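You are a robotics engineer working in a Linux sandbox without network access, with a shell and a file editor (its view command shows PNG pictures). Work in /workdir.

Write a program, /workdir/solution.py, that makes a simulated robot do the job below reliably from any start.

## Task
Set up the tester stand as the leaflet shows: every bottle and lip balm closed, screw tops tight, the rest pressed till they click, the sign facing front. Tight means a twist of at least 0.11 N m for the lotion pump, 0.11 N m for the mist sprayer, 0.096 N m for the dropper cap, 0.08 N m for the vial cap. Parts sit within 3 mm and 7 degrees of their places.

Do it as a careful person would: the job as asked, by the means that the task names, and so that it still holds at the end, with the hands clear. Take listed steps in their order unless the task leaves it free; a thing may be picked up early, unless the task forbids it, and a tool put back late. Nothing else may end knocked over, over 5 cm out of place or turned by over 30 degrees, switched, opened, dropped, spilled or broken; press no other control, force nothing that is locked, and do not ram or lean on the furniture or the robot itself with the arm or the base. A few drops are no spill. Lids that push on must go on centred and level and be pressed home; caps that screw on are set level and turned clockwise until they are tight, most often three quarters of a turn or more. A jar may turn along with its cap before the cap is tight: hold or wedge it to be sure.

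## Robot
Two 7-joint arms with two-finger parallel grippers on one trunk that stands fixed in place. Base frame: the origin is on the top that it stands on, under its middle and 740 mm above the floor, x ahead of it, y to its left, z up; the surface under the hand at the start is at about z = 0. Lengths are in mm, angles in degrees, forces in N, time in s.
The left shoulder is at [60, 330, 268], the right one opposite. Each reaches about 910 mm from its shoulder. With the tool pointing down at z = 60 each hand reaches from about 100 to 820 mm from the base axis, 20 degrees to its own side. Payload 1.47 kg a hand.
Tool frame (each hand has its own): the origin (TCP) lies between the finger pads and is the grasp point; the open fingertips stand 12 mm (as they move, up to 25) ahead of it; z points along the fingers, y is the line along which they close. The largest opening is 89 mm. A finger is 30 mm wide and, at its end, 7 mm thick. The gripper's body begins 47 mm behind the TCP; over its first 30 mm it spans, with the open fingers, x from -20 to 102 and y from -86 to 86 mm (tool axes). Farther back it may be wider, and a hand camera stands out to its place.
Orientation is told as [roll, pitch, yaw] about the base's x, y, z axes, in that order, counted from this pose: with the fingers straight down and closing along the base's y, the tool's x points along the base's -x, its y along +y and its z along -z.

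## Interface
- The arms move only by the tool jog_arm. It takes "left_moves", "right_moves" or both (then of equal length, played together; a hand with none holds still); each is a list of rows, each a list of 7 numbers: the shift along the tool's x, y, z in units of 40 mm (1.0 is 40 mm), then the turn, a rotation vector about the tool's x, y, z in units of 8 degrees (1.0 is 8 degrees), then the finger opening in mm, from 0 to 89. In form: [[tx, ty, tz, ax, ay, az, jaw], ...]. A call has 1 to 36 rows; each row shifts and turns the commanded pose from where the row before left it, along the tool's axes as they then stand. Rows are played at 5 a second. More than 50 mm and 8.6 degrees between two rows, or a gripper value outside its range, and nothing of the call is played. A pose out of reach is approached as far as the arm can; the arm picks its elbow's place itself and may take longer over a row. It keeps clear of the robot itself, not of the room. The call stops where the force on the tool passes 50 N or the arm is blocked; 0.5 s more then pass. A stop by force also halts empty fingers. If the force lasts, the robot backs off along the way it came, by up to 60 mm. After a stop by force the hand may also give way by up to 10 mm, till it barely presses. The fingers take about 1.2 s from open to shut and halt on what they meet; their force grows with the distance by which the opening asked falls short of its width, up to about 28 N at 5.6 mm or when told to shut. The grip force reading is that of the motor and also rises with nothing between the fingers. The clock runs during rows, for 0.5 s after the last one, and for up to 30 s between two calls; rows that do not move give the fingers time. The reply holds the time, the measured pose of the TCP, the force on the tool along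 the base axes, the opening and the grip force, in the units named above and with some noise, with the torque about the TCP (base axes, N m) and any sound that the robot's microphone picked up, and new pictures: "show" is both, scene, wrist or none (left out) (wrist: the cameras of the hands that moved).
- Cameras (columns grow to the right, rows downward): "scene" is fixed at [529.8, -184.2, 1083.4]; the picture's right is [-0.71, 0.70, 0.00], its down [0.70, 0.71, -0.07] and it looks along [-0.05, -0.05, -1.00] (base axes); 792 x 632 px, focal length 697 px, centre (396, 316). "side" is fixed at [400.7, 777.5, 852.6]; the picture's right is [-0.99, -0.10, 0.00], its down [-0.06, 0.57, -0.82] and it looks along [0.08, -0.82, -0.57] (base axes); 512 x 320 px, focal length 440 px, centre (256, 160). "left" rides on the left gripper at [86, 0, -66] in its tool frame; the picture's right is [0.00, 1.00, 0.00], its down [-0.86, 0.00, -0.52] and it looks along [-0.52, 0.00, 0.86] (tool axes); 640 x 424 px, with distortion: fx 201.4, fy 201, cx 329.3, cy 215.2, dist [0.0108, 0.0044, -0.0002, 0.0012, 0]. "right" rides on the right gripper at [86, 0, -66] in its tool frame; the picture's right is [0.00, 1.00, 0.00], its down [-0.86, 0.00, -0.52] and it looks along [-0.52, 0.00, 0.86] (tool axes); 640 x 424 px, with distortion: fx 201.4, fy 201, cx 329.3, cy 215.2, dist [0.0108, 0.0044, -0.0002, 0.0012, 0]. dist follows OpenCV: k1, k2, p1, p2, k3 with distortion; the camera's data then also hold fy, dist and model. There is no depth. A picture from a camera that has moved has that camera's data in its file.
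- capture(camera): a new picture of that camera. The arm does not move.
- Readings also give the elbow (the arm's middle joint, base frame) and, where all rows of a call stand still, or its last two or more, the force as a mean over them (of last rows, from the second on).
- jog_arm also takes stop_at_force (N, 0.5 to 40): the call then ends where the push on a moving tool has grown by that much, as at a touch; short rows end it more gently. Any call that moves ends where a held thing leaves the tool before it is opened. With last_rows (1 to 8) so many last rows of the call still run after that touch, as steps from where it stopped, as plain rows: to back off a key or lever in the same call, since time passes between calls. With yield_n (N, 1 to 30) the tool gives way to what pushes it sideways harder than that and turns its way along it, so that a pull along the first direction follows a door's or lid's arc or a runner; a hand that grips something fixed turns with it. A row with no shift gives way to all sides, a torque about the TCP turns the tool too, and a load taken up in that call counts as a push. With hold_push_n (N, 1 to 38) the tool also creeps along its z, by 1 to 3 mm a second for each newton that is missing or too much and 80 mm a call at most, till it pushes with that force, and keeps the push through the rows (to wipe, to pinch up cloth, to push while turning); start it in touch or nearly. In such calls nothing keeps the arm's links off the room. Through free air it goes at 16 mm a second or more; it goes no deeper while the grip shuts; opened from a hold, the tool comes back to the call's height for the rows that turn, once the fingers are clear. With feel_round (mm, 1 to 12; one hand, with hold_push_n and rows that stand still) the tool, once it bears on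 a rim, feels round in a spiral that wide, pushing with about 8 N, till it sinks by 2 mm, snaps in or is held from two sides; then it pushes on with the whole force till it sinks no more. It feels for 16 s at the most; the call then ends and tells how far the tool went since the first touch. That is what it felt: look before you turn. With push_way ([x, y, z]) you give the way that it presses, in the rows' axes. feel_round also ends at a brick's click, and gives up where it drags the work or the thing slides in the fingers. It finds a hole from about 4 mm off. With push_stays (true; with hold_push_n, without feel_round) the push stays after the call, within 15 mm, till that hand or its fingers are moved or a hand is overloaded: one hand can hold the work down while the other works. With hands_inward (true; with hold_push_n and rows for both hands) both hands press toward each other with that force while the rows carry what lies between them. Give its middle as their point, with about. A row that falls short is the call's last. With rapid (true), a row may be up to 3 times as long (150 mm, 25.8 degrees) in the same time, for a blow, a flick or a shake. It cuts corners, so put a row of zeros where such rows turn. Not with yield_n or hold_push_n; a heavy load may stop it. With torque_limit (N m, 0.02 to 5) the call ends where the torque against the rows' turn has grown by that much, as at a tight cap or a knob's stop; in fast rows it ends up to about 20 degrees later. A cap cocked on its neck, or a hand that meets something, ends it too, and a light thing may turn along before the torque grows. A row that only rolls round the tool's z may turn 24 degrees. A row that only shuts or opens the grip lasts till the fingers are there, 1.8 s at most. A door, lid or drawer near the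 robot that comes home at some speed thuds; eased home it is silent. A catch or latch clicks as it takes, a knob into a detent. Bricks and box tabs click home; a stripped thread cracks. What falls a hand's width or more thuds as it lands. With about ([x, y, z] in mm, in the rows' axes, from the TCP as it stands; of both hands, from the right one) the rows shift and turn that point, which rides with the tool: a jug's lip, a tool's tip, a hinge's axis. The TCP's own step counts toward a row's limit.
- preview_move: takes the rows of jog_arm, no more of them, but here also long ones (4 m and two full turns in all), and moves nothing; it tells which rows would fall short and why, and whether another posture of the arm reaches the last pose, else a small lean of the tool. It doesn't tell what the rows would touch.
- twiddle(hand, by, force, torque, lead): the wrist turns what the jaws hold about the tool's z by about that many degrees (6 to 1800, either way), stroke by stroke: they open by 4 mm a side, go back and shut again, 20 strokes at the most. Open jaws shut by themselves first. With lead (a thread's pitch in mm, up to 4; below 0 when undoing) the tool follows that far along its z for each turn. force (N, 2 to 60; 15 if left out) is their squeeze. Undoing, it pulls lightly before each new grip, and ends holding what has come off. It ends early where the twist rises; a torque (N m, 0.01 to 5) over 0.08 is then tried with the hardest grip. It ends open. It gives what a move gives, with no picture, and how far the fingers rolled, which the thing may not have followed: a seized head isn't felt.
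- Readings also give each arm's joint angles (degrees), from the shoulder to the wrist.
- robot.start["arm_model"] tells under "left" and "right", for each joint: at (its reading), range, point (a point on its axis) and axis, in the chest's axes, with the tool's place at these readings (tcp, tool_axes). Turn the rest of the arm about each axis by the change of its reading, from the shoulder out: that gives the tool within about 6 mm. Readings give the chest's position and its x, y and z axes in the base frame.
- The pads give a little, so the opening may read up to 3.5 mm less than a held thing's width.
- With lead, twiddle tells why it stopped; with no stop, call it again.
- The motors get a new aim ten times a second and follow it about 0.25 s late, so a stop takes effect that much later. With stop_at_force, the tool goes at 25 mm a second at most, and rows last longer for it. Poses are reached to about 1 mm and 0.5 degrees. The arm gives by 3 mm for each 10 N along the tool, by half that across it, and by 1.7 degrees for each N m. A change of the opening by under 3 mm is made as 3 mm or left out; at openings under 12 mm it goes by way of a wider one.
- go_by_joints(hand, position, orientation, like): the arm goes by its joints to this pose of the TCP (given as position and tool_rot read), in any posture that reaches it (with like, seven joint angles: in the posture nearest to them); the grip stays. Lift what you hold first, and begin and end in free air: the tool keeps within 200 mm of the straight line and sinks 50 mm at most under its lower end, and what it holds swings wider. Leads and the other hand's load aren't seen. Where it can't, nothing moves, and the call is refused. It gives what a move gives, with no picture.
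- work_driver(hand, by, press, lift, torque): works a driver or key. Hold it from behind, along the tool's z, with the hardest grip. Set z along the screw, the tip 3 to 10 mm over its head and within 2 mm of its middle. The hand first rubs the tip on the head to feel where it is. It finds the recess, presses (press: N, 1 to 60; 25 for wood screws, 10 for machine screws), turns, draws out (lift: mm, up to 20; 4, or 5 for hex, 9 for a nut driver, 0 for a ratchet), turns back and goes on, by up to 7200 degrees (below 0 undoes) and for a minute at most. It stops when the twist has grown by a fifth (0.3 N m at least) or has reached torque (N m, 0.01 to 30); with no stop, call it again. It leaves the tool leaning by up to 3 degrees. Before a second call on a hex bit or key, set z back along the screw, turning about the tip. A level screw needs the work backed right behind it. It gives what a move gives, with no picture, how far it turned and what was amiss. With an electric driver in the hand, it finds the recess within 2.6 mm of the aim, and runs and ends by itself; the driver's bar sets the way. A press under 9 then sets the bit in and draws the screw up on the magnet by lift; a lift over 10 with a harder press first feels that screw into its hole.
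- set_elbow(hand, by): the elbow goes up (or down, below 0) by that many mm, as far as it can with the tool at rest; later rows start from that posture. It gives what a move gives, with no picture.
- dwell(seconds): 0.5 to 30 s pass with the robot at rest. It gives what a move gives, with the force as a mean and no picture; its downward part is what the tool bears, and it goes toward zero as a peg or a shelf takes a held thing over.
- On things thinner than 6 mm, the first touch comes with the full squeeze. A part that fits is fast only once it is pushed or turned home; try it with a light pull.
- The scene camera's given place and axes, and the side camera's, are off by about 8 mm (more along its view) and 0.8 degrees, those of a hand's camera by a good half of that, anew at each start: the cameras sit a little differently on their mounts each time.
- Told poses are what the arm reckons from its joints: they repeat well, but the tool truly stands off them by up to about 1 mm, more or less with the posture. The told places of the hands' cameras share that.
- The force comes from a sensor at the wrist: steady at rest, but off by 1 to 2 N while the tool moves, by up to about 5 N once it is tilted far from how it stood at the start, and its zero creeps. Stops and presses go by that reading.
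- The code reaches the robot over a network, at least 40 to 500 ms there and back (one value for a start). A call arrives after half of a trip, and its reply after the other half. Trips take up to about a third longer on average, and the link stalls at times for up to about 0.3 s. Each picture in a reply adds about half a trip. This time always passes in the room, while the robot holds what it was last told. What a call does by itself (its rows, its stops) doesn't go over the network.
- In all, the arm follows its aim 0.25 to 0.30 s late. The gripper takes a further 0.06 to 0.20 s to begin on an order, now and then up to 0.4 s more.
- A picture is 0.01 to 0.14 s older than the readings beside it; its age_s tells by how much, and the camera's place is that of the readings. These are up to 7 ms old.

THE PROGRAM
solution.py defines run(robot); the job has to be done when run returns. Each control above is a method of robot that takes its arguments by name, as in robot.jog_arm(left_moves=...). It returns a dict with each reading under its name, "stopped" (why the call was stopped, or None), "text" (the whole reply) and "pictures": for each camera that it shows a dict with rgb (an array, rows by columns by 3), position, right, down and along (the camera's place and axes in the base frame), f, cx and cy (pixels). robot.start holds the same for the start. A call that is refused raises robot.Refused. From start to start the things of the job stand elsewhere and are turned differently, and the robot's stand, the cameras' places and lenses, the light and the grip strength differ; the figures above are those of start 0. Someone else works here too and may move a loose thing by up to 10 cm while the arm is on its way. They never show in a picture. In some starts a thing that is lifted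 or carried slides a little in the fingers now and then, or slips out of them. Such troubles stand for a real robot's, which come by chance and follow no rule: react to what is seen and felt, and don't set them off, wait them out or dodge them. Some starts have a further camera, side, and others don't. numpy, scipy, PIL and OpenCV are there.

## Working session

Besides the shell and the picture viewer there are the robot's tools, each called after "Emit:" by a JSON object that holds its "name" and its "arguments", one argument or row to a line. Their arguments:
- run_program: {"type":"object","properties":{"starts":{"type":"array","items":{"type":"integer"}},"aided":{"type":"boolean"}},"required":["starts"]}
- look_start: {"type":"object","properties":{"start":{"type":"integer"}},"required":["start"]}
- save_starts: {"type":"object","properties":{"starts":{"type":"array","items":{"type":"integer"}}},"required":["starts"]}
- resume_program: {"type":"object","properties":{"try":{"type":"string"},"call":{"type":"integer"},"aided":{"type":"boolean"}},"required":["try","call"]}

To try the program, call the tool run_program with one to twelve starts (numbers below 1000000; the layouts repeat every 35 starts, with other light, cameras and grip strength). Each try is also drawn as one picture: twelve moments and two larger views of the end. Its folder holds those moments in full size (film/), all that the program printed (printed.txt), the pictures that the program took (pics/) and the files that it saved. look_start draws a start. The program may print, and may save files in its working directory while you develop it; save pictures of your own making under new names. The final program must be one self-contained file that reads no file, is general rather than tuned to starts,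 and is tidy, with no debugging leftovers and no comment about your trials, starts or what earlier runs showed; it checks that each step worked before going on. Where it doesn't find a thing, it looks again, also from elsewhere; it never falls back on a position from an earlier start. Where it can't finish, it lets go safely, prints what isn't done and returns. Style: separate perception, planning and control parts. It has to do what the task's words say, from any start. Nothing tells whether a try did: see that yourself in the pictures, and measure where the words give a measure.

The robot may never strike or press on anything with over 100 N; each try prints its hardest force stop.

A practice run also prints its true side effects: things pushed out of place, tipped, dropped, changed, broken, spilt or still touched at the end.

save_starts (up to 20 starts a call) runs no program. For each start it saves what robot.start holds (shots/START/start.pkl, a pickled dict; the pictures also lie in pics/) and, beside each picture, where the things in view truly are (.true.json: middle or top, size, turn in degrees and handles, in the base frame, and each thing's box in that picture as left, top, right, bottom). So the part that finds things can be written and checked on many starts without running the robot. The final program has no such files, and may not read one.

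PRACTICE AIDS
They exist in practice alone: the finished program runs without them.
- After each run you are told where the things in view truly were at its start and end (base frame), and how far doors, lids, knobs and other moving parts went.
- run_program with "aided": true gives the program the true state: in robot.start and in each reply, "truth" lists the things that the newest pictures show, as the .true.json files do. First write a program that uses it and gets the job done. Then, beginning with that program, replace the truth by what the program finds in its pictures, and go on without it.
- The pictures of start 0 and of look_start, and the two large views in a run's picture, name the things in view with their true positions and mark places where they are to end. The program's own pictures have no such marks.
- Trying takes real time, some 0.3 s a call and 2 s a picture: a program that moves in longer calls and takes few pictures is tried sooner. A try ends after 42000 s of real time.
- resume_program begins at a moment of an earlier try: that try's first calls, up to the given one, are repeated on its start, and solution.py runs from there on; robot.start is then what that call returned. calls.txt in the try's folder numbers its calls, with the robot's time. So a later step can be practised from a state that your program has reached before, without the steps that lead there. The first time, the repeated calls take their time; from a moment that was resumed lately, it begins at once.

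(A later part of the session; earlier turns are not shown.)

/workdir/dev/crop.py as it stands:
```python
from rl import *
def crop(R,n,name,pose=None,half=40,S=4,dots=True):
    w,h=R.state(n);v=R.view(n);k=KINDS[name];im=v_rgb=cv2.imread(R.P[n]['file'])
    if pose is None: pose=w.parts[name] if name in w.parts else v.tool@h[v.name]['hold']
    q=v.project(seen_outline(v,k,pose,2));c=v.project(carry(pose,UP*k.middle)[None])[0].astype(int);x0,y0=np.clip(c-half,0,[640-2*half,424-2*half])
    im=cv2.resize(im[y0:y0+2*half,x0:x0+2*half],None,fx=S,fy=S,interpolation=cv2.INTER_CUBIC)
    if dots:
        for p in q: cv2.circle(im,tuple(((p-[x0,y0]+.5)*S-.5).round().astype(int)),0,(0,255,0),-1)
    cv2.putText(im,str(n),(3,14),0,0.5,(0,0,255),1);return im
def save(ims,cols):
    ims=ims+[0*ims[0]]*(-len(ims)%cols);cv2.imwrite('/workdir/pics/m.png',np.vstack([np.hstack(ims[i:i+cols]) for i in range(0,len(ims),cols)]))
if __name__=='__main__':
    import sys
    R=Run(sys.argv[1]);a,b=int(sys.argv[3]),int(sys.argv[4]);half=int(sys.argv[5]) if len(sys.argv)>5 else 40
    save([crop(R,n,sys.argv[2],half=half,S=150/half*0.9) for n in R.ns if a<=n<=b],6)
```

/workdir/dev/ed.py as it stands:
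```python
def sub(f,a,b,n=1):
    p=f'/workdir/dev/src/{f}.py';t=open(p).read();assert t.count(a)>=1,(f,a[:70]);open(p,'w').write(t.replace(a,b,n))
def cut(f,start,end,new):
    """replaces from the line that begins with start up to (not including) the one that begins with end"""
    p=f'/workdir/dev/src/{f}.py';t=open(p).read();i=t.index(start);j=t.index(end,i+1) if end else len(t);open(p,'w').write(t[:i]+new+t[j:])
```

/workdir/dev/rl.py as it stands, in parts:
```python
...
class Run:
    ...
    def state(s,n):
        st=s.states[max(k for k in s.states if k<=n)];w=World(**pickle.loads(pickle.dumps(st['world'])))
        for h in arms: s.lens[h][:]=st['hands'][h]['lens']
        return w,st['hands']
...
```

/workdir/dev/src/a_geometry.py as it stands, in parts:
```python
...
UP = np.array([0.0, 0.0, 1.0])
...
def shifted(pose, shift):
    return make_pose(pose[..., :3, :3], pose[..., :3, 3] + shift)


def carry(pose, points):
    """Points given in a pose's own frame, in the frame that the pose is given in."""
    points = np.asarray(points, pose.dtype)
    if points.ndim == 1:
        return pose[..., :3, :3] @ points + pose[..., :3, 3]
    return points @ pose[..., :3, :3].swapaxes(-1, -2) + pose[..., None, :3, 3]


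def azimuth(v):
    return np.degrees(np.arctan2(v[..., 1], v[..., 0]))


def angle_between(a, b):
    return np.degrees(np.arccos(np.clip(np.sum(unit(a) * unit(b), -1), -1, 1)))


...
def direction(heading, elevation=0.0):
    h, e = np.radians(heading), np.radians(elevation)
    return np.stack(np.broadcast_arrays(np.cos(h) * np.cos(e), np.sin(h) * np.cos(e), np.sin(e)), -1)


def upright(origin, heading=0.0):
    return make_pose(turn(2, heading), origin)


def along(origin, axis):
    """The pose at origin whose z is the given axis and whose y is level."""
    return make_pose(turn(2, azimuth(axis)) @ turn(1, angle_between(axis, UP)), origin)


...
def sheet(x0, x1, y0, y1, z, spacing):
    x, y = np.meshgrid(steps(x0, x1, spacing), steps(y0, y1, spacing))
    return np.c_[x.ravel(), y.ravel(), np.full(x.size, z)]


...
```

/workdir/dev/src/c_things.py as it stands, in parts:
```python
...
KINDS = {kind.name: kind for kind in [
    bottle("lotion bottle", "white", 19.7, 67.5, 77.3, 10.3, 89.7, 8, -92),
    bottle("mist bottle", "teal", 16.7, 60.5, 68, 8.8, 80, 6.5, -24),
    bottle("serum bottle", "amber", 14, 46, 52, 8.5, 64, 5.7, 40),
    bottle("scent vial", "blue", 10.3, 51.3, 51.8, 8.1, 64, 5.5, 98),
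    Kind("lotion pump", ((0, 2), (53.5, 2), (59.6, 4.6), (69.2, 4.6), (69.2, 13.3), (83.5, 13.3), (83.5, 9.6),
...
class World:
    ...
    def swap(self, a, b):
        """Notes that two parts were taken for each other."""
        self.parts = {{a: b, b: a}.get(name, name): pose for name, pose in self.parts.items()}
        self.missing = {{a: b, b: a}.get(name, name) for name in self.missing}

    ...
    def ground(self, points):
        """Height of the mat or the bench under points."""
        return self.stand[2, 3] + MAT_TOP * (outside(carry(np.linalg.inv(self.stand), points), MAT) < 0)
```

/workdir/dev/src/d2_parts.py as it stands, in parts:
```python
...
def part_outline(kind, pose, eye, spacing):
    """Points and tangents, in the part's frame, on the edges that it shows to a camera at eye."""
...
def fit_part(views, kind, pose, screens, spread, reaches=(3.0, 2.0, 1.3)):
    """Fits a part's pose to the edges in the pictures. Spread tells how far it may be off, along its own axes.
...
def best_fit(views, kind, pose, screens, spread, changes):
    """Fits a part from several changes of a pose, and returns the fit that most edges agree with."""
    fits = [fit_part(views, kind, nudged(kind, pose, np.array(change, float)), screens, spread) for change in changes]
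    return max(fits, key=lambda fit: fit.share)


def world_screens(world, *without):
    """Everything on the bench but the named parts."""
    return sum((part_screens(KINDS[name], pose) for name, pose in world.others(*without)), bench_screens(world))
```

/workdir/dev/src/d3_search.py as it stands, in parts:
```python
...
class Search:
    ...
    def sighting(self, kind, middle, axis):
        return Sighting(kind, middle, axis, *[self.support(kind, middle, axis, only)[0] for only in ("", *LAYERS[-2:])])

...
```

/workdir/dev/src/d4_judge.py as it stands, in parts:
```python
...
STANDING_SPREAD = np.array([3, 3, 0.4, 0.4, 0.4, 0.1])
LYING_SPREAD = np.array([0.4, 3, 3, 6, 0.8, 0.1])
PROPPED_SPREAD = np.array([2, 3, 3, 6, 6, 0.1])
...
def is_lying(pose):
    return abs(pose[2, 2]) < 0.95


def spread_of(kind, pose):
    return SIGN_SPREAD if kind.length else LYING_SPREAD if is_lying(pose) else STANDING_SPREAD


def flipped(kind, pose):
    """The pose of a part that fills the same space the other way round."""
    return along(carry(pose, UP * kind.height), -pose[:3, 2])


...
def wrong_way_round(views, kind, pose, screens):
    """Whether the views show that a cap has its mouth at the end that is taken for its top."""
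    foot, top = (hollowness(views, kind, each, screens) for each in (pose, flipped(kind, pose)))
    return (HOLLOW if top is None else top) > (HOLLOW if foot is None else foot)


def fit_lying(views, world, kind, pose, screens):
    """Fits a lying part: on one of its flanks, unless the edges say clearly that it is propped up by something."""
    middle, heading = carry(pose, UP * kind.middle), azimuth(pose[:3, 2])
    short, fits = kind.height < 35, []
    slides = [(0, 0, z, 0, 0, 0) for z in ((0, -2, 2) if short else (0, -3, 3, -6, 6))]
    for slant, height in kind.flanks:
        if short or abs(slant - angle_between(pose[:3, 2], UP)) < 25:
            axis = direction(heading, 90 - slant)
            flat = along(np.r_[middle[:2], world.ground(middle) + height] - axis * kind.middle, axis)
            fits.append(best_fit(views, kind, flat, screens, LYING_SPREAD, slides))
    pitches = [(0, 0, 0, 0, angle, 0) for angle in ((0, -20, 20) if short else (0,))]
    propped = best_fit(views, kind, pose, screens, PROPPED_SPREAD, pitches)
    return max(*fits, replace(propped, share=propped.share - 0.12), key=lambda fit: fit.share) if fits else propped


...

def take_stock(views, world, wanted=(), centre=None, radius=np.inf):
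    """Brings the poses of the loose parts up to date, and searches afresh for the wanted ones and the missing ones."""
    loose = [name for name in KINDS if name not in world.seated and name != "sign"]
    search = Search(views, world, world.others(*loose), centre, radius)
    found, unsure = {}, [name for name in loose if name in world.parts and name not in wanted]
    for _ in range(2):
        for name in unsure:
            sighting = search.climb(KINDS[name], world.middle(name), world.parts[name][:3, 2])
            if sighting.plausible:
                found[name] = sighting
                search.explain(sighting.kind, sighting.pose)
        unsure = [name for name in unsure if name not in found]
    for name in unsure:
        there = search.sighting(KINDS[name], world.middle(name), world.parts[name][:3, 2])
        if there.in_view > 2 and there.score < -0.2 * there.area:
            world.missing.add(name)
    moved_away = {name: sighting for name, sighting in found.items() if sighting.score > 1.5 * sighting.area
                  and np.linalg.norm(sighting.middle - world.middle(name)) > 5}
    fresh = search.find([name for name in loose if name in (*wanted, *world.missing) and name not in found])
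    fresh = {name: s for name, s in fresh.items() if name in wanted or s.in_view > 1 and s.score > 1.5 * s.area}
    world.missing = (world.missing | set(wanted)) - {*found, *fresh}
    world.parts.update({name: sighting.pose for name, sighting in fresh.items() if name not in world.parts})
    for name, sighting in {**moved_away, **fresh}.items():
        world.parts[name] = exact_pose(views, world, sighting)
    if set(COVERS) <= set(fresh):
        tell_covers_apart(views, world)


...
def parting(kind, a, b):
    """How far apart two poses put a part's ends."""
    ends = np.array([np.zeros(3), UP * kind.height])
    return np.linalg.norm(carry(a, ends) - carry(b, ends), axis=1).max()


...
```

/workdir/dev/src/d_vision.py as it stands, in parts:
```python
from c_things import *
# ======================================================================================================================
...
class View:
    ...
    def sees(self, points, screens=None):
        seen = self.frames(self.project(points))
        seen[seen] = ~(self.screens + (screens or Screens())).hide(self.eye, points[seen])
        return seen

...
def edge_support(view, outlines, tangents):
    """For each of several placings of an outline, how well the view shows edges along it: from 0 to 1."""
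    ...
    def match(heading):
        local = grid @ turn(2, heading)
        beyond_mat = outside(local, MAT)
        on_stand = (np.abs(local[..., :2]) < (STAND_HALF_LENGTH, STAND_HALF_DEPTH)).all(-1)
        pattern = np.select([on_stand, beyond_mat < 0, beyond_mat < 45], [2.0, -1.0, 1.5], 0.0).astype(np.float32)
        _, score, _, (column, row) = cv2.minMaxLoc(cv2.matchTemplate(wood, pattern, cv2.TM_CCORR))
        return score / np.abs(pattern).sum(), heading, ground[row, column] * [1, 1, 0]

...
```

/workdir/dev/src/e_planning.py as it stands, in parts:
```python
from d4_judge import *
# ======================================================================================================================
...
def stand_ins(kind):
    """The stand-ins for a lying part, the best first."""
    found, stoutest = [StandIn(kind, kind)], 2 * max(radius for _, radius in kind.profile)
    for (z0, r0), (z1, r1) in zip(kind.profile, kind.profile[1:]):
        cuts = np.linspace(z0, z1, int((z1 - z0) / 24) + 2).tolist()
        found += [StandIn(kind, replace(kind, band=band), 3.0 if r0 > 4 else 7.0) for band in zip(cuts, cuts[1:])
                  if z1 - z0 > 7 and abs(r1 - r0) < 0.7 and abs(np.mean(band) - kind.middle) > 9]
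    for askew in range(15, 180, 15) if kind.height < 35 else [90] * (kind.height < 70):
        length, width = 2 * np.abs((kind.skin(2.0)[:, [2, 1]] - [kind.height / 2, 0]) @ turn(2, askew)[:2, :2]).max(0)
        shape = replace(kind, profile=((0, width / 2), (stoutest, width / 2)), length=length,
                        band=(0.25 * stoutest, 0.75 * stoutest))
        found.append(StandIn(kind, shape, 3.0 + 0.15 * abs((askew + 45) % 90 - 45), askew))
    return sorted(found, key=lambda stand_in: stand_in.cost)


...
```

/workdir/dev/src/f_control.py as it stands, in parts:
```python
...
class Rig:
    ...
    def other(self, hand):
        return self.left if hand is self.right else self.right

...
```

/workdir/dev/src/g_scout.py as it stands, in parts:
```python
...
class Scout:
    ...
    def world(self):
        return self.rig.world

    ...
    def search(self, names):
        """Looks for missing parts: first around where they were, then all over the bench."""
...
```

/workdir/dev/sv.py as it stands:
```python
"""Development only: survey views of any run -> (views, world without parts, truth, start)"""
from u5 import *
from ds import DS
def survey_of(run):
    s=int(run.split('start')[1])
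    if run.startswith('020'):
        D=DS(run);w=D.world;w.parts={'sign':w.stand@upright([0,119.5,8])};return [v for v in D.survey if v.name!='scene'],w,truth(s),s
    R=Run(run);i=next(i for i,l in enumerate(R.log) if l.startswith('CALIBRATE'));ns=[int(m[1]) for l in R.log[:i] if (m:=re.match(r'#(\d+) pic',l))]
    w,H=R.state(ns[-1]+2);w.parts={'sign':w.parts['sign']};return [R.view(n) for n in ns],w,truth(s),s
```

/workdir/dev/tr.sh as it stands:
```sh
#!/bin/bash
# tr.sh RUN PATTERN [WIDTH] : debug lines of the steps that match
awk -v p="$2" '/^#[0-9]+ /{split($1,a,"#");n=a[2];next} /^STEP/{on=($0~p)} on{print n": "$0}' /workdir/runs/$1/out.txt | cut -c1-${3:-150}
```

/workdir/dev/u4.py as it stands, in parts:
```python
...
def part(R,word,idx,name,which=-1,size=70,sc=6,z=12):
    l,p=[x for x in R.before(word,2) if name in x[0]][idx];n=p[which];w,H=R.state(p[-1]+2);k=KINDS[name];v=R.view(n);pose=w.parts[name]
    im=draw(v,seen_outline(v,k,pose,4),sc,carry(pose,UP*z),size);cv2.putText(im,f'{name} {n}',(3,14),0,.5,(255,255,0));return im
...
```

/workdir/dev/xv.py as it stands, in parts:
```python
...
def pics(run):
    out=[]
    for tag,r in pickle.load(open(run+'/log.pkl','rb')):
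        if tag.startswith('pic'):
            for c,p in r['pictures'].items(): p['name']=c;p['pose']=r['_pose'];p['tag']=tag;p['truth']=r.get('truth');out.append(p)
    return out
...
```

View /workdir/pics/m.png

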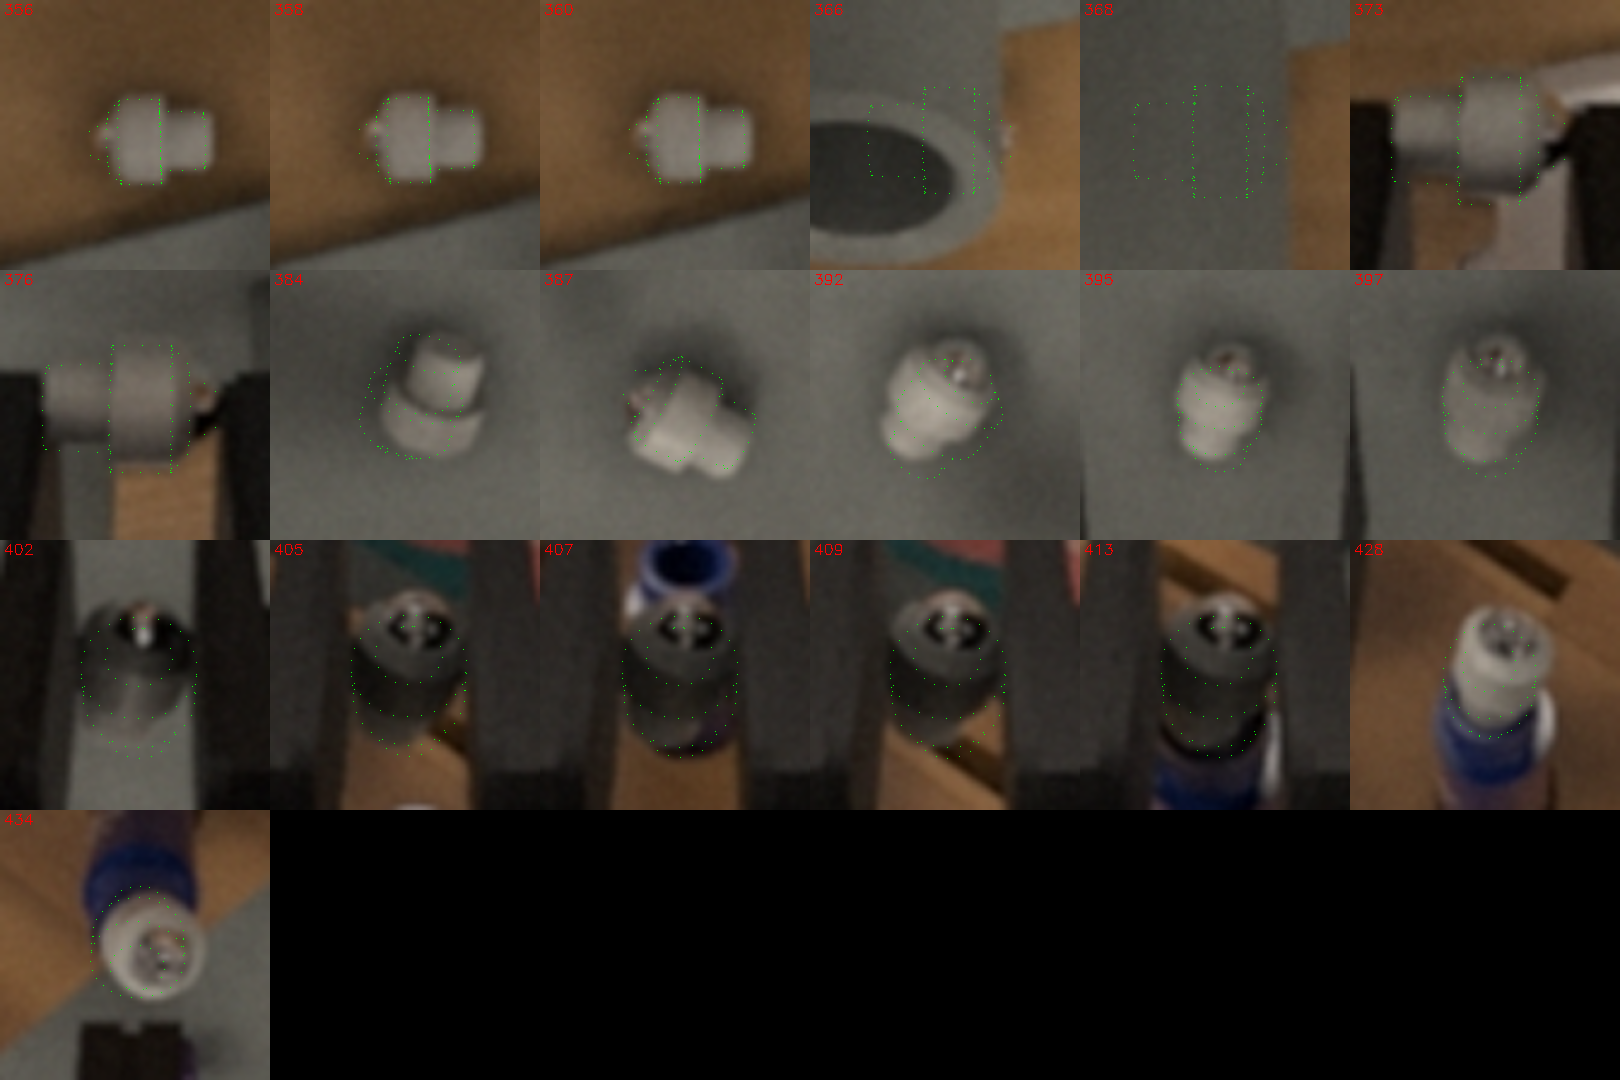

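```bash
cd /workdir/dev; cat > widths.py <<'E'
import re,glob,sys,collections
W=collections.defaultdict(list)
for d in sorted(sum((glob.glob(f'/workdir/runs/{r}_start*') for r in sys.argv[1:]),[])):
    cur=None
    for l in open(d+'/out.txt'):
        m=re.match(r'PLAN (\D+) [\d.]+ \w+ span(\d+)',l)
        if m: cur=m[1].replace('pink','c').replace('yellow','c').replace('green','c').replace('purple','c')+' '+m[2]
        m=re.search(r' w([\d.]+) g(\d+)',l)
        if m and cur and int(m[2])>12: W[cur].append(float(m[1]));cur=None
for k in sorted(W):
    v=sorted(W[k]);print(k,v if len(v)<15 else v[:3]+['..',v[len(v)//2],'..']+v[-6:])
E
python widths.py 032; ./tr.sh 032_start12 "purple cap" 130 | head -24; ./tr.sh 032_start9 "roller" 130 | head -12
```

```text
c cap 17 [16.8, 17.1, 17.1, '..', 17.6, '..', 17.7, 17.7, 17.7, 17.7, 23.9, 24.4]
c tube 17 [16.5, 16.5, 16.6, '..', 16.8, '..', 16.9, 16.9, 17.2, 17.2, 17.2, 17.2]
dropper cap 13 [13.7]
dropper cap 23 [22.2, 22.2, 22.3, 22.7, 22.8, 22.8, 22.9, 22.9, 22.9]
lotion bottle 39 [38.4, 38.4, 38.4, 38.6, 38.7, 38.7, 38.8, 38.9, 38.9]
lotion pump 27 [26.4, 26.4, 26.4, 26.5, 26.7, 26.7, 26.7, 26.8, 26.8, 26.8, 26.8, 26.9, 26.9, 26.9]
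lotion pump 9 [8.4]
mist bottle 33 [32.4, 32.4, 32.5, 32.5, 32.6, 32.7, 32.8, 32.8, 32.8]
mist sprayer 24 [23.5, 23.6, 23.6, 23.6, 23.7, 23.7, 23.7, 23.8, 24.0]
roller insert 15 [10.0, 14.7, 14.7, 14.7, 14.8, 14.8, 14.8, 14.8, 14.9, 15.1, 15.3, 15.4, 16.4]
roller insert 17 [16.0]
roller insert 19 [16.0]
roller insert 21 [20.7, 20.8, 21.2]
scent vial 21 [20.3, 20.4, 20.7, 20.7, 20.8, 20.8, 20.8, 20.8, 21.2, 21.3]
serum bottle 28 [27.5, 27.5, 27.6, 27.6, 27.7, 27.9, 27.9, 27.9, 28.0, 28.0, 28.1]
sign 4 [3.8, 3.9, 3.9, 3.9, 4.0, 4.0, 4.0, 4.0, 4.0]
slim cover 22 [20.7, 20.8, 20.9, '..', 21.2, '..', 21.2, 21.3, 21.3, 21.4, 21.6, 21.6]
slim cover 28 [21.1]
vial cap 21 [20.7, 20.7, 20.8, 20.8, 20.8, 20.8, 21.2, 21.2, 21.3, 21.3]
vial cap 29 [28.9, 29.1]
wide cover 25 [23.9, 23.9, 24.0, 24.0, 24.3, 24.3, 24.4, 24.5, 24.6]
988: STEP purple cap
994: LOCATE purple cap set() [369.2 101.6   9.5] [ 1.3 -0.3  0.3] h-150 t0
994: PLAN purple cap 9.4 right span17 [19.   0.  31.3] (-55, -35, 35, 1.8) (-35, -35, 35, 0.8)
998: SIGHT purple cap 0.50 0.49 n70 d0.58 [ 0.3  0.4 -0. ]
1000: SIGHT purple cap 0.44 0.40 n85 d0.55 [ 0.1  0.3 -0. ]
1004: Trouble: the fingers closed to 24 mm where the purple cap should be.
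1005: STEP purple cap
1011: LOCATE purple cap set() [367.7 103.2   8.7] [-0.4 -2.9 -0.8] h-46 t90
1011: PLAN purple cap 22.7 right span17 [ 2.5  0.  20.5] (-181, 0, 35, 8.7) (-90, 0, 35, 1.2)
1017: SIGHT purple cap 0.65 0.66 n64 d0.50 [1.  0.3 0. ]
1019: SIGHT purple cap 0.70 0.72 n79 d0.46 [ 0.1 -0.4  0.1]
1024: HOLD 0.85 n66 d0.78 [-0.1  0.5 -0.3] 0.2
1035: HOLD 0.90 n70 d0.38 [-0.9 -0.3 -0. ] 0.0
1046: LOCATE purple cap set() [201.8 -63.3  17.5] [-2.   0.9  0.6] h-27 t0
1046: PLAN purple cap 2.8 right span17 [-0.  -0.  28.5] (-135, 0, 35, 0.4) (-145, 0, 35, 0.5)
1049: SIGHT purple cap 0.40 0.40 n63 d0.52 [ 1.  -0.5 -0. ]
1051: SIGHT purple cap 0.46 0.42 n73 d0.49 [ 0.1 -1.   0. ]
1055: Trouble: the fingers closed to 24 mm where the purple cap should be.
1056: STEP purple cap
1062: LOCATE purple cap set() [199.9 -64.1  17. ] [ 0.7  0.7 -0.6] h44 t90
1062: PLAN purple cap 8.5 right span17 [-18.4   0.   23.6] (-91, -10, 35, 0.9) (-195, 80, 35, 1.9)
1065: SIGHT purple cap 0.82 0.82 n68 d0.55 [ 0.3  0.4 -0. ]
1067: SIGHT purple cap 0.79 0.83 n76 d0.55 [-0.2  0.1  0. ]
1072: HOLD 0.90 n52 d0.74 [0.  0.4 0.3] 0.5
412: STEP roller insert
421: LOCATE roller insert set() [200.5  20.2  16.2] [-0.2 -0.6  0. ] h-152 t72
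421: PLAN roller insert 10.2 right span15 [-23.1  -0.   22.4] (-287, 8, 33, 2.0) (-185, 80, 33, 3.4)
427: SIGHT roller insert 0.42 0.42 n57 d0.77 [ 0.4 -0.  -0.1]
429: SIGHT roller insert 0.46 0.58 n72 d0.64 [-0.1  0.3 -0. ]
433: Trouble: the fingers closed to 10 mm where the roller insert should be.
434: STEP roller insert
443: LOCATE roller insert set() [199.1  13.5  15.8] [ 5.5  3.4 -0.3] h27 t90
443: PLAN roller insert 10.4 right span15 [-23.3   0.   20.5] (-108, 0, 33, 1.6) (-195, 90, 33, 4.0)
448: SIGHT roller insert 0.82 0.84 n69 d0.52 [-0.2  0.2  0. ]
450: SIGHT roller insert 0.83 0.81 n78 d0.51 [-0.  -0.2  0. ]
455: HOLD 0.92 n71 d0.78 [-0.3  0.3 -0.6] 0.7
```

```bash
cd /workdir/dev; python - <<'E'
from crop import *
ims=[]
for r,name,a,b in(('032_start10','pink cap',838,862),('032_start12','purple cap',989,1001),('032_start12','purple cap',1036,1052),('032_start9','roller insert',413,430)):
    R=Run(r);ims+=[crop(R,n,name,half=28,S=4.2) for n in R.ns if a<=n<=b]
save(ims,8)
E
```

```text
(no output)
```

View /workdir/pics/m.png

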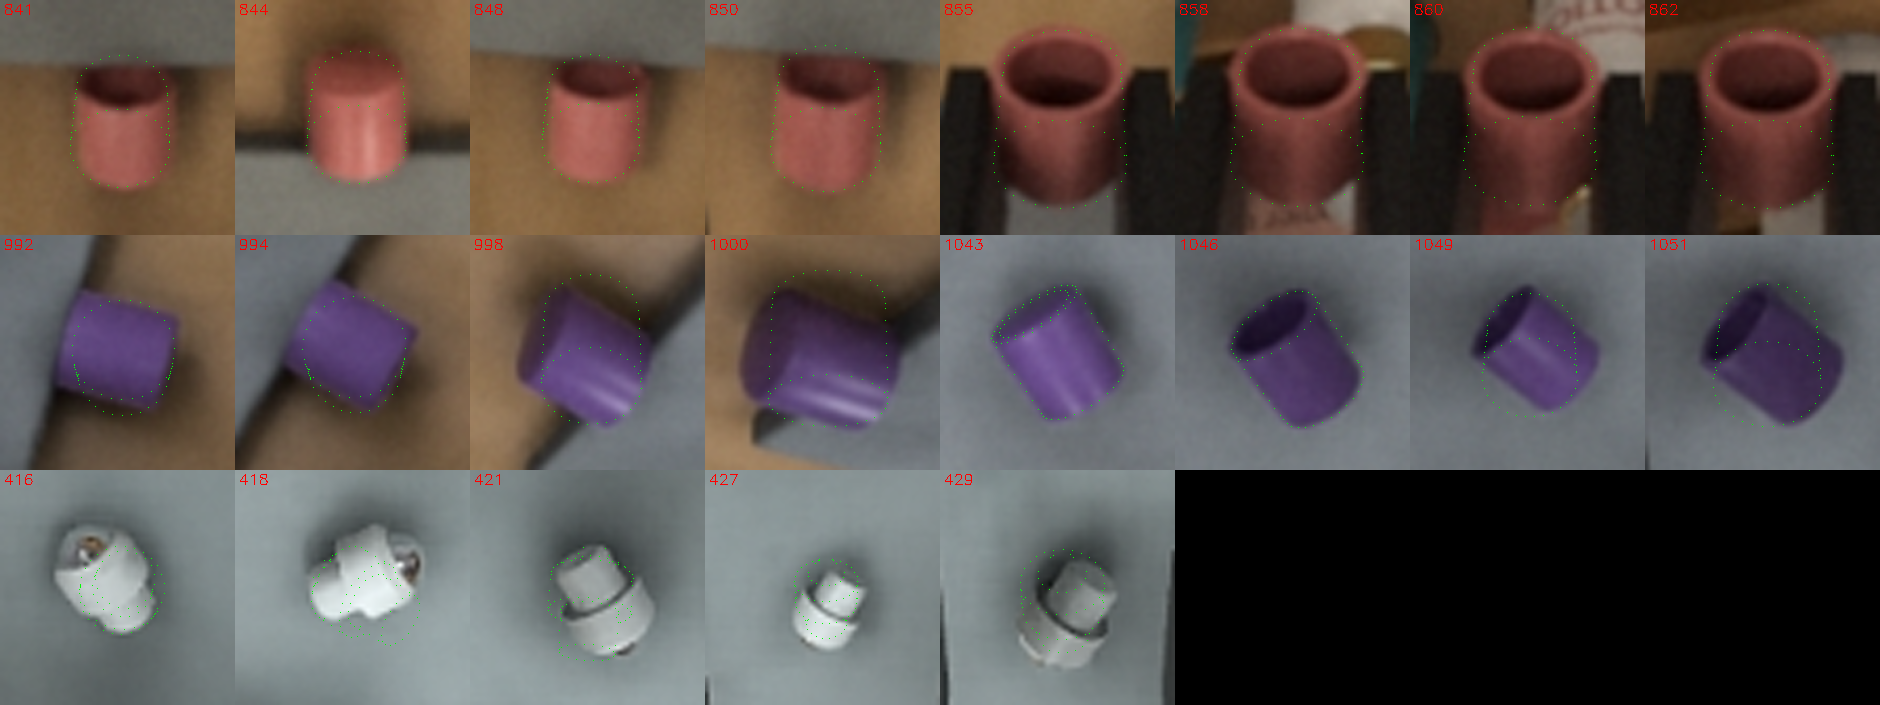

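```bash
cd /workdir/dev; grep -n -A16 "^def edge_support" src/d_vision.py; grep -n -A12 "def distinct" src/d_vision.py; grep -n -A14 "^def match_edges" src/d_vision.py | head -30; sed -n 1,30p tsv.py
```

```text
192:def edge_support(view, outlines, tangents):
193-    """For each of several placings of an outline, how well the view shows edges along it: from 0 to 1."""
194-    pixels = view.project(np.float32(outlines))
195-    middle = outlines[len(outlines) // 2]
196-    ways = unit(view.project(middle + 0.2 * tangents) - view.project(middle)).astype(np.float32)
197-    across = sample(view.slopes[0], pixels) * ways[:, :1] - sample(view.slopes[1], pixels) * ways[:, 1:]
198-    return np.tanh(2 * np.linalg.norm(across, axis=-1)).mean(1)
199-
200-
201-def misfit(matches, pose):
202-    """By how many pixels the matched outline misses its edges at that pose."""
203-    return np.concatenate([np.zeros(0)] + [np.sum((view.project(carry(pose, points)) - pixels) * normals, 1)
204-                                           for view, points, pixels, normals in matches])
205-
206-
207-def circle_outline(centre, radius, count):
208-    spokes = ring(1.0, 0.0, count)
134:    def distinct(self, points, screens):
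135-        """The numbers of the points that are seen, but of only one where several fall together in the picture."""
136-        seen = np.flatnonzero(self.sees(points, screens))
137-        return seen[np.unique(self.project(points[seen]) // 1.5 @ (1, 4096), return_index=True)[1]]
138-
139-    @cached_property
140-    def slopes(self):
141-        """How fast the colours change down the picture, and across it."""
142-        image = cv2.GaussianBlur(np.sqrt(self.rgb + np.float32(20)), (0, 0), 0.8)
143-        return [cv2.Sobel(image, cv2.CV_32F, k, 1 - k) / 8 for k in (0, 1)]
144-
145-    def tones(self):
146-        """Logarithms of the colours, in which light and shade only add a constant."""
185:def match_edges(view, pose, points, tangents, reach, faintest):
186-    """Pairs the points of an outline, given in the frame of a pose, with the edges that the view shows near them."""
187-    pixels, normals, strength = find_edges(view, carry(pose, points), tangents @ pose[:3, :3].T, reach)
188-    clear = strength > faintest
189-    return view, points[clear], pixels[clear], normals[clear]
190-
191-
192-def edge_support(view, outlines, tangents):
193-    """For each of several placings of an outline, how well the view shows edges along it: from 0 to 1."""
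194-    pixels = view.project(np.float32(outlines))
195-    middle = outlines[len(outlines) // 2]
196-    ways = unit(view.project(middle + 0.2 * tangents) - view.project(middle)).astype(np.float32)
197-    across = sample(view.slopes[0], pixels) * ways[:, :1] - sample(view.slopes[1], pixels) * ways[:, 1:]
198-    return np.tanh(2 * np.linalg.norm(across, axis=-1)).mean(1)
199-
from sv import *
for run in sys.argv[1:]:
    V,w,T,s=survey_of(run);t=time.process_time();take_stock(V,w,[n for n in KINDS if n!='sign'])
    print(run,f'{time.process_time()-t:.0f}s',w.missing,[x for x in compare(w,s) if not re.search(r':[34]mm \ddeg',x)],flush=True)
```

```bash
cd /workdir/dev; python - <<'E'
from ed import *
cut('d4_judge','def fit_lying(','def take_stock','''def on_flank(world, kind, middle, heading, flank):
    """The pose of a part that lies on one of its flanks, with its middle over a point."""
    axis = direction(heading, 90 - flank[0])
    return along(np.r_[middle[:2], world.ground(middle) + flank[1]] - axis * kind.middle, axis)


def fit_resting(views, world, kind, pose, screens):
    """Fits a loose part. One that lies does so on a flank, unless the edges say clearly that it is propped up."""
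    if not is_lying(pose):
        return fit_part(views, kind, pose, screens, STANDING_SPREAD)
    middle, axis = carry(pose, UP * kind.middle), pose[:3, 2]
    slides = [(0, 0, z, 0, 0, 0) for z in ((0, -2, 2) if kind.short else (0, -3, 3, -6, 6))]
    fits = [best_fit(views, kind, on_flank(world, kind, middle, azimuth(axis), flank), screens, LYING_SPREAD, slides)
            for flank in kind.flanks if kind.short or abs(flank[0] - angle_between(axis, UP)) < 25]
    pitches = [(0, 0, 0, 0, angle, 0) for angle in ((0, -20, 20) if kind.short else (0,))]
    propped = best_fit(views, kind, pose, screens, PROPPED_SPREAD, pitches)
    return max([*fits, replace(propped, share=propped.share - 0.12)], key=lambda fit: fit.share)


def likely_rests(views, world, kind, middle, screens):
    """Of all the ways in which a short part can stand or lie near a point, the few that explain the views best."""
    poses = [on_flank(world, kind, middle, heading, flank) for flank in kind.flanks for heading in range(0, 360, 12)]
    poses += [upright(np.r_[middle[:2], world.ground(middle)])] * kind.stands
    shifts, scores = sheet(-5, 5, -5, 5, 0, 1.25), []
    shifts[:, 2] = world.ground(middle + shifts) - world.ground(middle)
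    views = [view for view in views if view.sees(middle[None], screens)[0]]
    for pose in poses:
        outlines = [(view, *part_outline(kind, pose, view.eye, 2.5)) for view in views]
        scores.append(sum((edge_support(view, carry(pose, points) + shifts[:, None], tangents @ pose[:3, :3].T)
                           for view, points, tangents in outlines), np.zeros(len(shifts))))
    chosen = []
    for i in np.argsort(-np.max(scores, axis=1)):
        if all(angle_between(poses[i][:3, 2], other[:3, 2]) > 25 for other in chosen):
            chosen.append(shifted(poses[i], shifts[scores[i].argmax()]))
    return chosen[:3]


def exact_pose(views, world, sighting):
    """A sighted part's pose from its edges, with the question settled which end is which."""
    kind, screens = sighting.kind, world_screens(world, sighting.kind.name)
    fit = fit_resting(views, world, kind, sighting.pose, screens)
    if kind.short and fit.share < 0.85:
        rivals = [fit_resting(views, world, kind, pose, screens)
                  for pose in likely_rests(views, world, kind, sighting.middle, screens)]
        fit = max([replace(fit, share=fit.share + 0.03), *rivals], key=lambda each: each.share)
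    if not (kind.clear or kind.is_cap):
        return fit.pose
    known = world.parts.get(kind.name, fit.pose)
    pose = flipped(kind, fit.pose) if known[:3, 2] @ fit.pose[:3, 2] < -0.5 else fit.pose
    return flipped(kind, pose) if kind.is_cap and wrong_way_round(views, kind, pose, screens) else pose


def tell_covers_apart(views, world):
    """Swaps the two clear covers if the edges say that each has the other's size."""
    screens = world_screens(world, *COVERS)
    shares = {(name, place): fit_resting(views, world, KINDS[name], world.parts[place], screens).share
              for name in COVERS for place in COVERS}
    if shares[COVERS] + shares[COVERS[::-1]] > sum(shares[name, name] for name in COVERS):
        world.swap(*COVERS)


''')
sub('c_things','''    @cached_property
    def clear(self):''','''    @cached_property
    def short(self):
        """Whether it is about as long as it is wide, so that it is hard to tell which way it points."""
        return self.height < 35

    @cached_property
    def clear(self):''')
E
grep -n "height < 35\|fit_lying" src/*.py; sed -i 's/kind\.height < 35/kind.short/g' src/d3_search.py src/e_planning.py src/g_scout.py
cat > tshort.py <<'E'
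from crop import *
import types
ims=[]
for r in sys.argv[1:]:
    R=Run(r);pics=[];ev=[]
    for l in R.log:
        m=re.match(r'#(\d+) pic',l)
        if m: pics.append(int(m[1]))
        elif l.startswith('LOCATE'):
            name=re.match(r'LOCATE (.*?) (set|\{)',l)[1]
            if KINDS[name].short: ev.append([name,pics[-3:] if name in('roller insert','vial cap','wide cover','slim cover') else pics[-2:],[]])
            else: ev.append([None,[],[]])
        elif l.startswith('SIGHT') and ev and l[6:].startswith(str(ev[-1][0])): ev[-1][2].append(pics[-1])
    for name,ns,later in ev:
        if not name or not later: continue
        k=KINDS[name];w,_=R.state(later[0]);V=[R.view(n) for n in ns];old=w.parts[name];t=time.process_time()
        new=exact_pose(V,w,types.SimpleNamespace(kind=k,pose=old,middle=w.middle(name)));t=time.process_time()-t
        d=min(parting(k,old,new),parting(k,old,flipped(k,new)) if k.clear else 99)
        if d>2:
            L=[R.view(n) for n in later[:2]];sc=world_screens(w,name);sh=[fit_part(L,k,p,sc,spread_of(k,p)).share for p in(old,new)]
            print(r,name,ns,f'{t:.1f}s d{d:.0f} tilt {angle_between(old[:3,2],UP):.0f}>{angle_between(new[:3,2],UP):.0f} turn {angle_between(old[:3,2],new[:3,2]):.0f} later share {sh[0]:.2f}>{sh[1]:.2f}',flush=True)
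            ims.append(crop(R,later[0],name,new,half=24,S=4))
save(ims,8)
E
python tshort.py 032_start{0,3,5,6,7,9,10,11,12} 031_start{1,2,8}
```

```text
src/c_things.py:53:        return self.height < 35
src/e_planning.py:516:    for askew in range(15, 180, 15) if kind.height < 35 else [90] * (kind.height < 70):
src/g_scout.py:111:        sides = (0, 90, 180) if kind.height < 35 and kind.paints[0][1] in GREYS else (0, 180)
src/g_scout.py:113:        distance = 150.0 if kind.height < 35 or is_lying(pose) else 200.0
032_start9 roller insert [416, 418, 421] 3.5s d24 tilt 72>90 turn 147 later share 0.46>0.59
032_start10 roller insert [384, 387, 392] 3.4s d5 tilt 72>90 turn 27 later share 0.43>0.28
032_start10 pink cap [841, 844] 0.8s d12 tilt 0>90 turn 90 later share 0.58>0.67
032_start12 purple cap [992, 994] 0.8s d12 tilt 0>90 turn 90 later share 0.43>0.62
032_start12 purple cap [1043, 1046] 0.7s d12 tilt 0>90 turn 90 later share 0.35>0.80
031_start1 purple cap [1355, 1357] 0.7s d16 tilt 0>90 turn 90 later share 0.92>0.59
031_start2 vial cap [637, 639, 641] 1.9s d32 tilt 90>90 turn 166 later share 0.46>0.63
031_start2 yellow cap [1052, 1054] 0.7s d17 tilt 0>180 turn 180 later share 0.69>0.90
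031_start2 yellow cap [1168, 1170] 0.7s d17 tilt 0>180 turn 180 later share 0.66>0.84
031_start2 yellow cap [1191, 1193] 0.6s d17 tilt 0>180 turn 180 later share 0.56>0.77
031_start2 yellow cap [1306, 1308] 0.6s d17 tilt 0>180 turn 180 later share 0.70>0.82
```

View /workdir/pics/m.png

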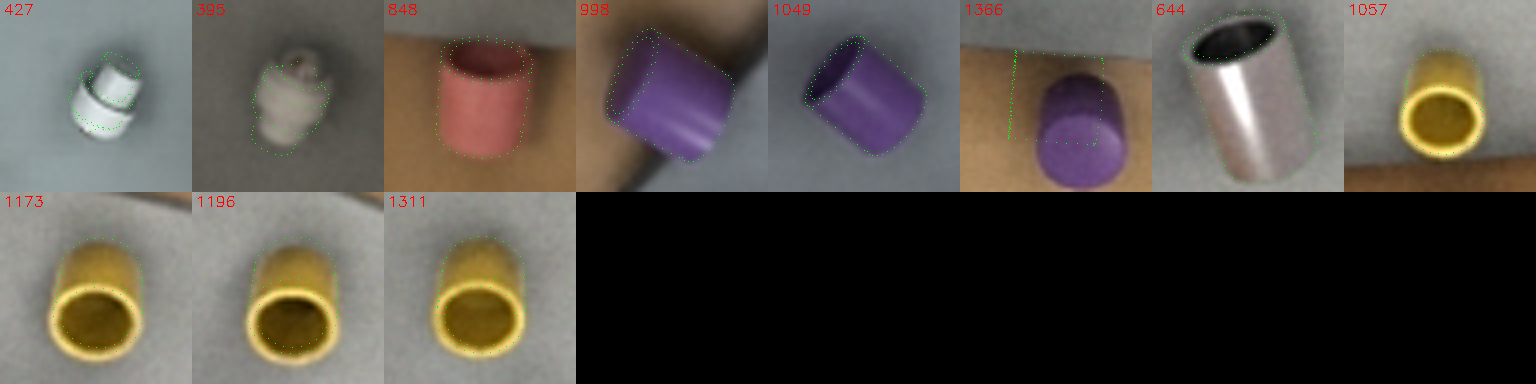

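```bash
cd /workdir/dev; python - <<'E'
from crop import *
import types
print(KINDS['roller insert'].flanks)
ims=[]
for r,name,ns,n1 in(('032_start10','roller insert',[384,387,392],395),('032_start9','roller insert',[416,418,421],427),('031_start1','purple cap',[1355,1357],1362)):
    R=Run(r);k=KINDS[name];w,_=R.state(n1);V=[R.view(n) for n in ns];sc=world_screens(w,name);old=w.parts[name]
    P=[old]+likely_rests(V,w,k,w.middle(name),sc);F=[fit_resting(V,w,k,p,sc) for p in P]
    print([(round(azimuth(p[:3,2])),round(angle_between(p[:3,2],UP)),round(azimuth(f.pose[:3,2])),round(angle_between(f.pose[:3,2],UP)),round(f.share,2)) for p,f in zip(P,F)])
    f=max(F,key=lambda f:f.share);ims+=[crop(R,n,name,f.pose,half=22,S=6) for n in ns]
m=cv2.imread('/workdir/pics/m.png');save(ims,4);cv2.imwrite('/workdir/pics/m2.png',cv2.imread('/workdir/pics/m.png'));cv2.imwrite('/workdir/pics/m.png',m)
E
```

```text
[(np.float64(72.01266534793854), np.float64(8.229699990379041)), (np.float64(90.0), np.float64(7.5)), (np.float64(134.06080905426444), np.float64(7.858262130931429))]
[(-74, 72, -76, 72, np.float64(0.41)), (-96, 90, -96, 90, np.float64(0.54)), (108, 134, 111, 72, np.float64(0.39)), (-12, 72, -11, 72, np.float64(0.43))]
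[(-152, 72, -153, 72, np.float64(0.51)), (0, 90, -1, 90, np.float64(0.8)), (180, 134, 175, 134, np.float64(0.52)), (-144, 134, -144, 72, np.float64(0.48))]Traceback (most recent call last):
  File "<stdin>", line 6, in <module>
KeyError: 'purple cap'
```

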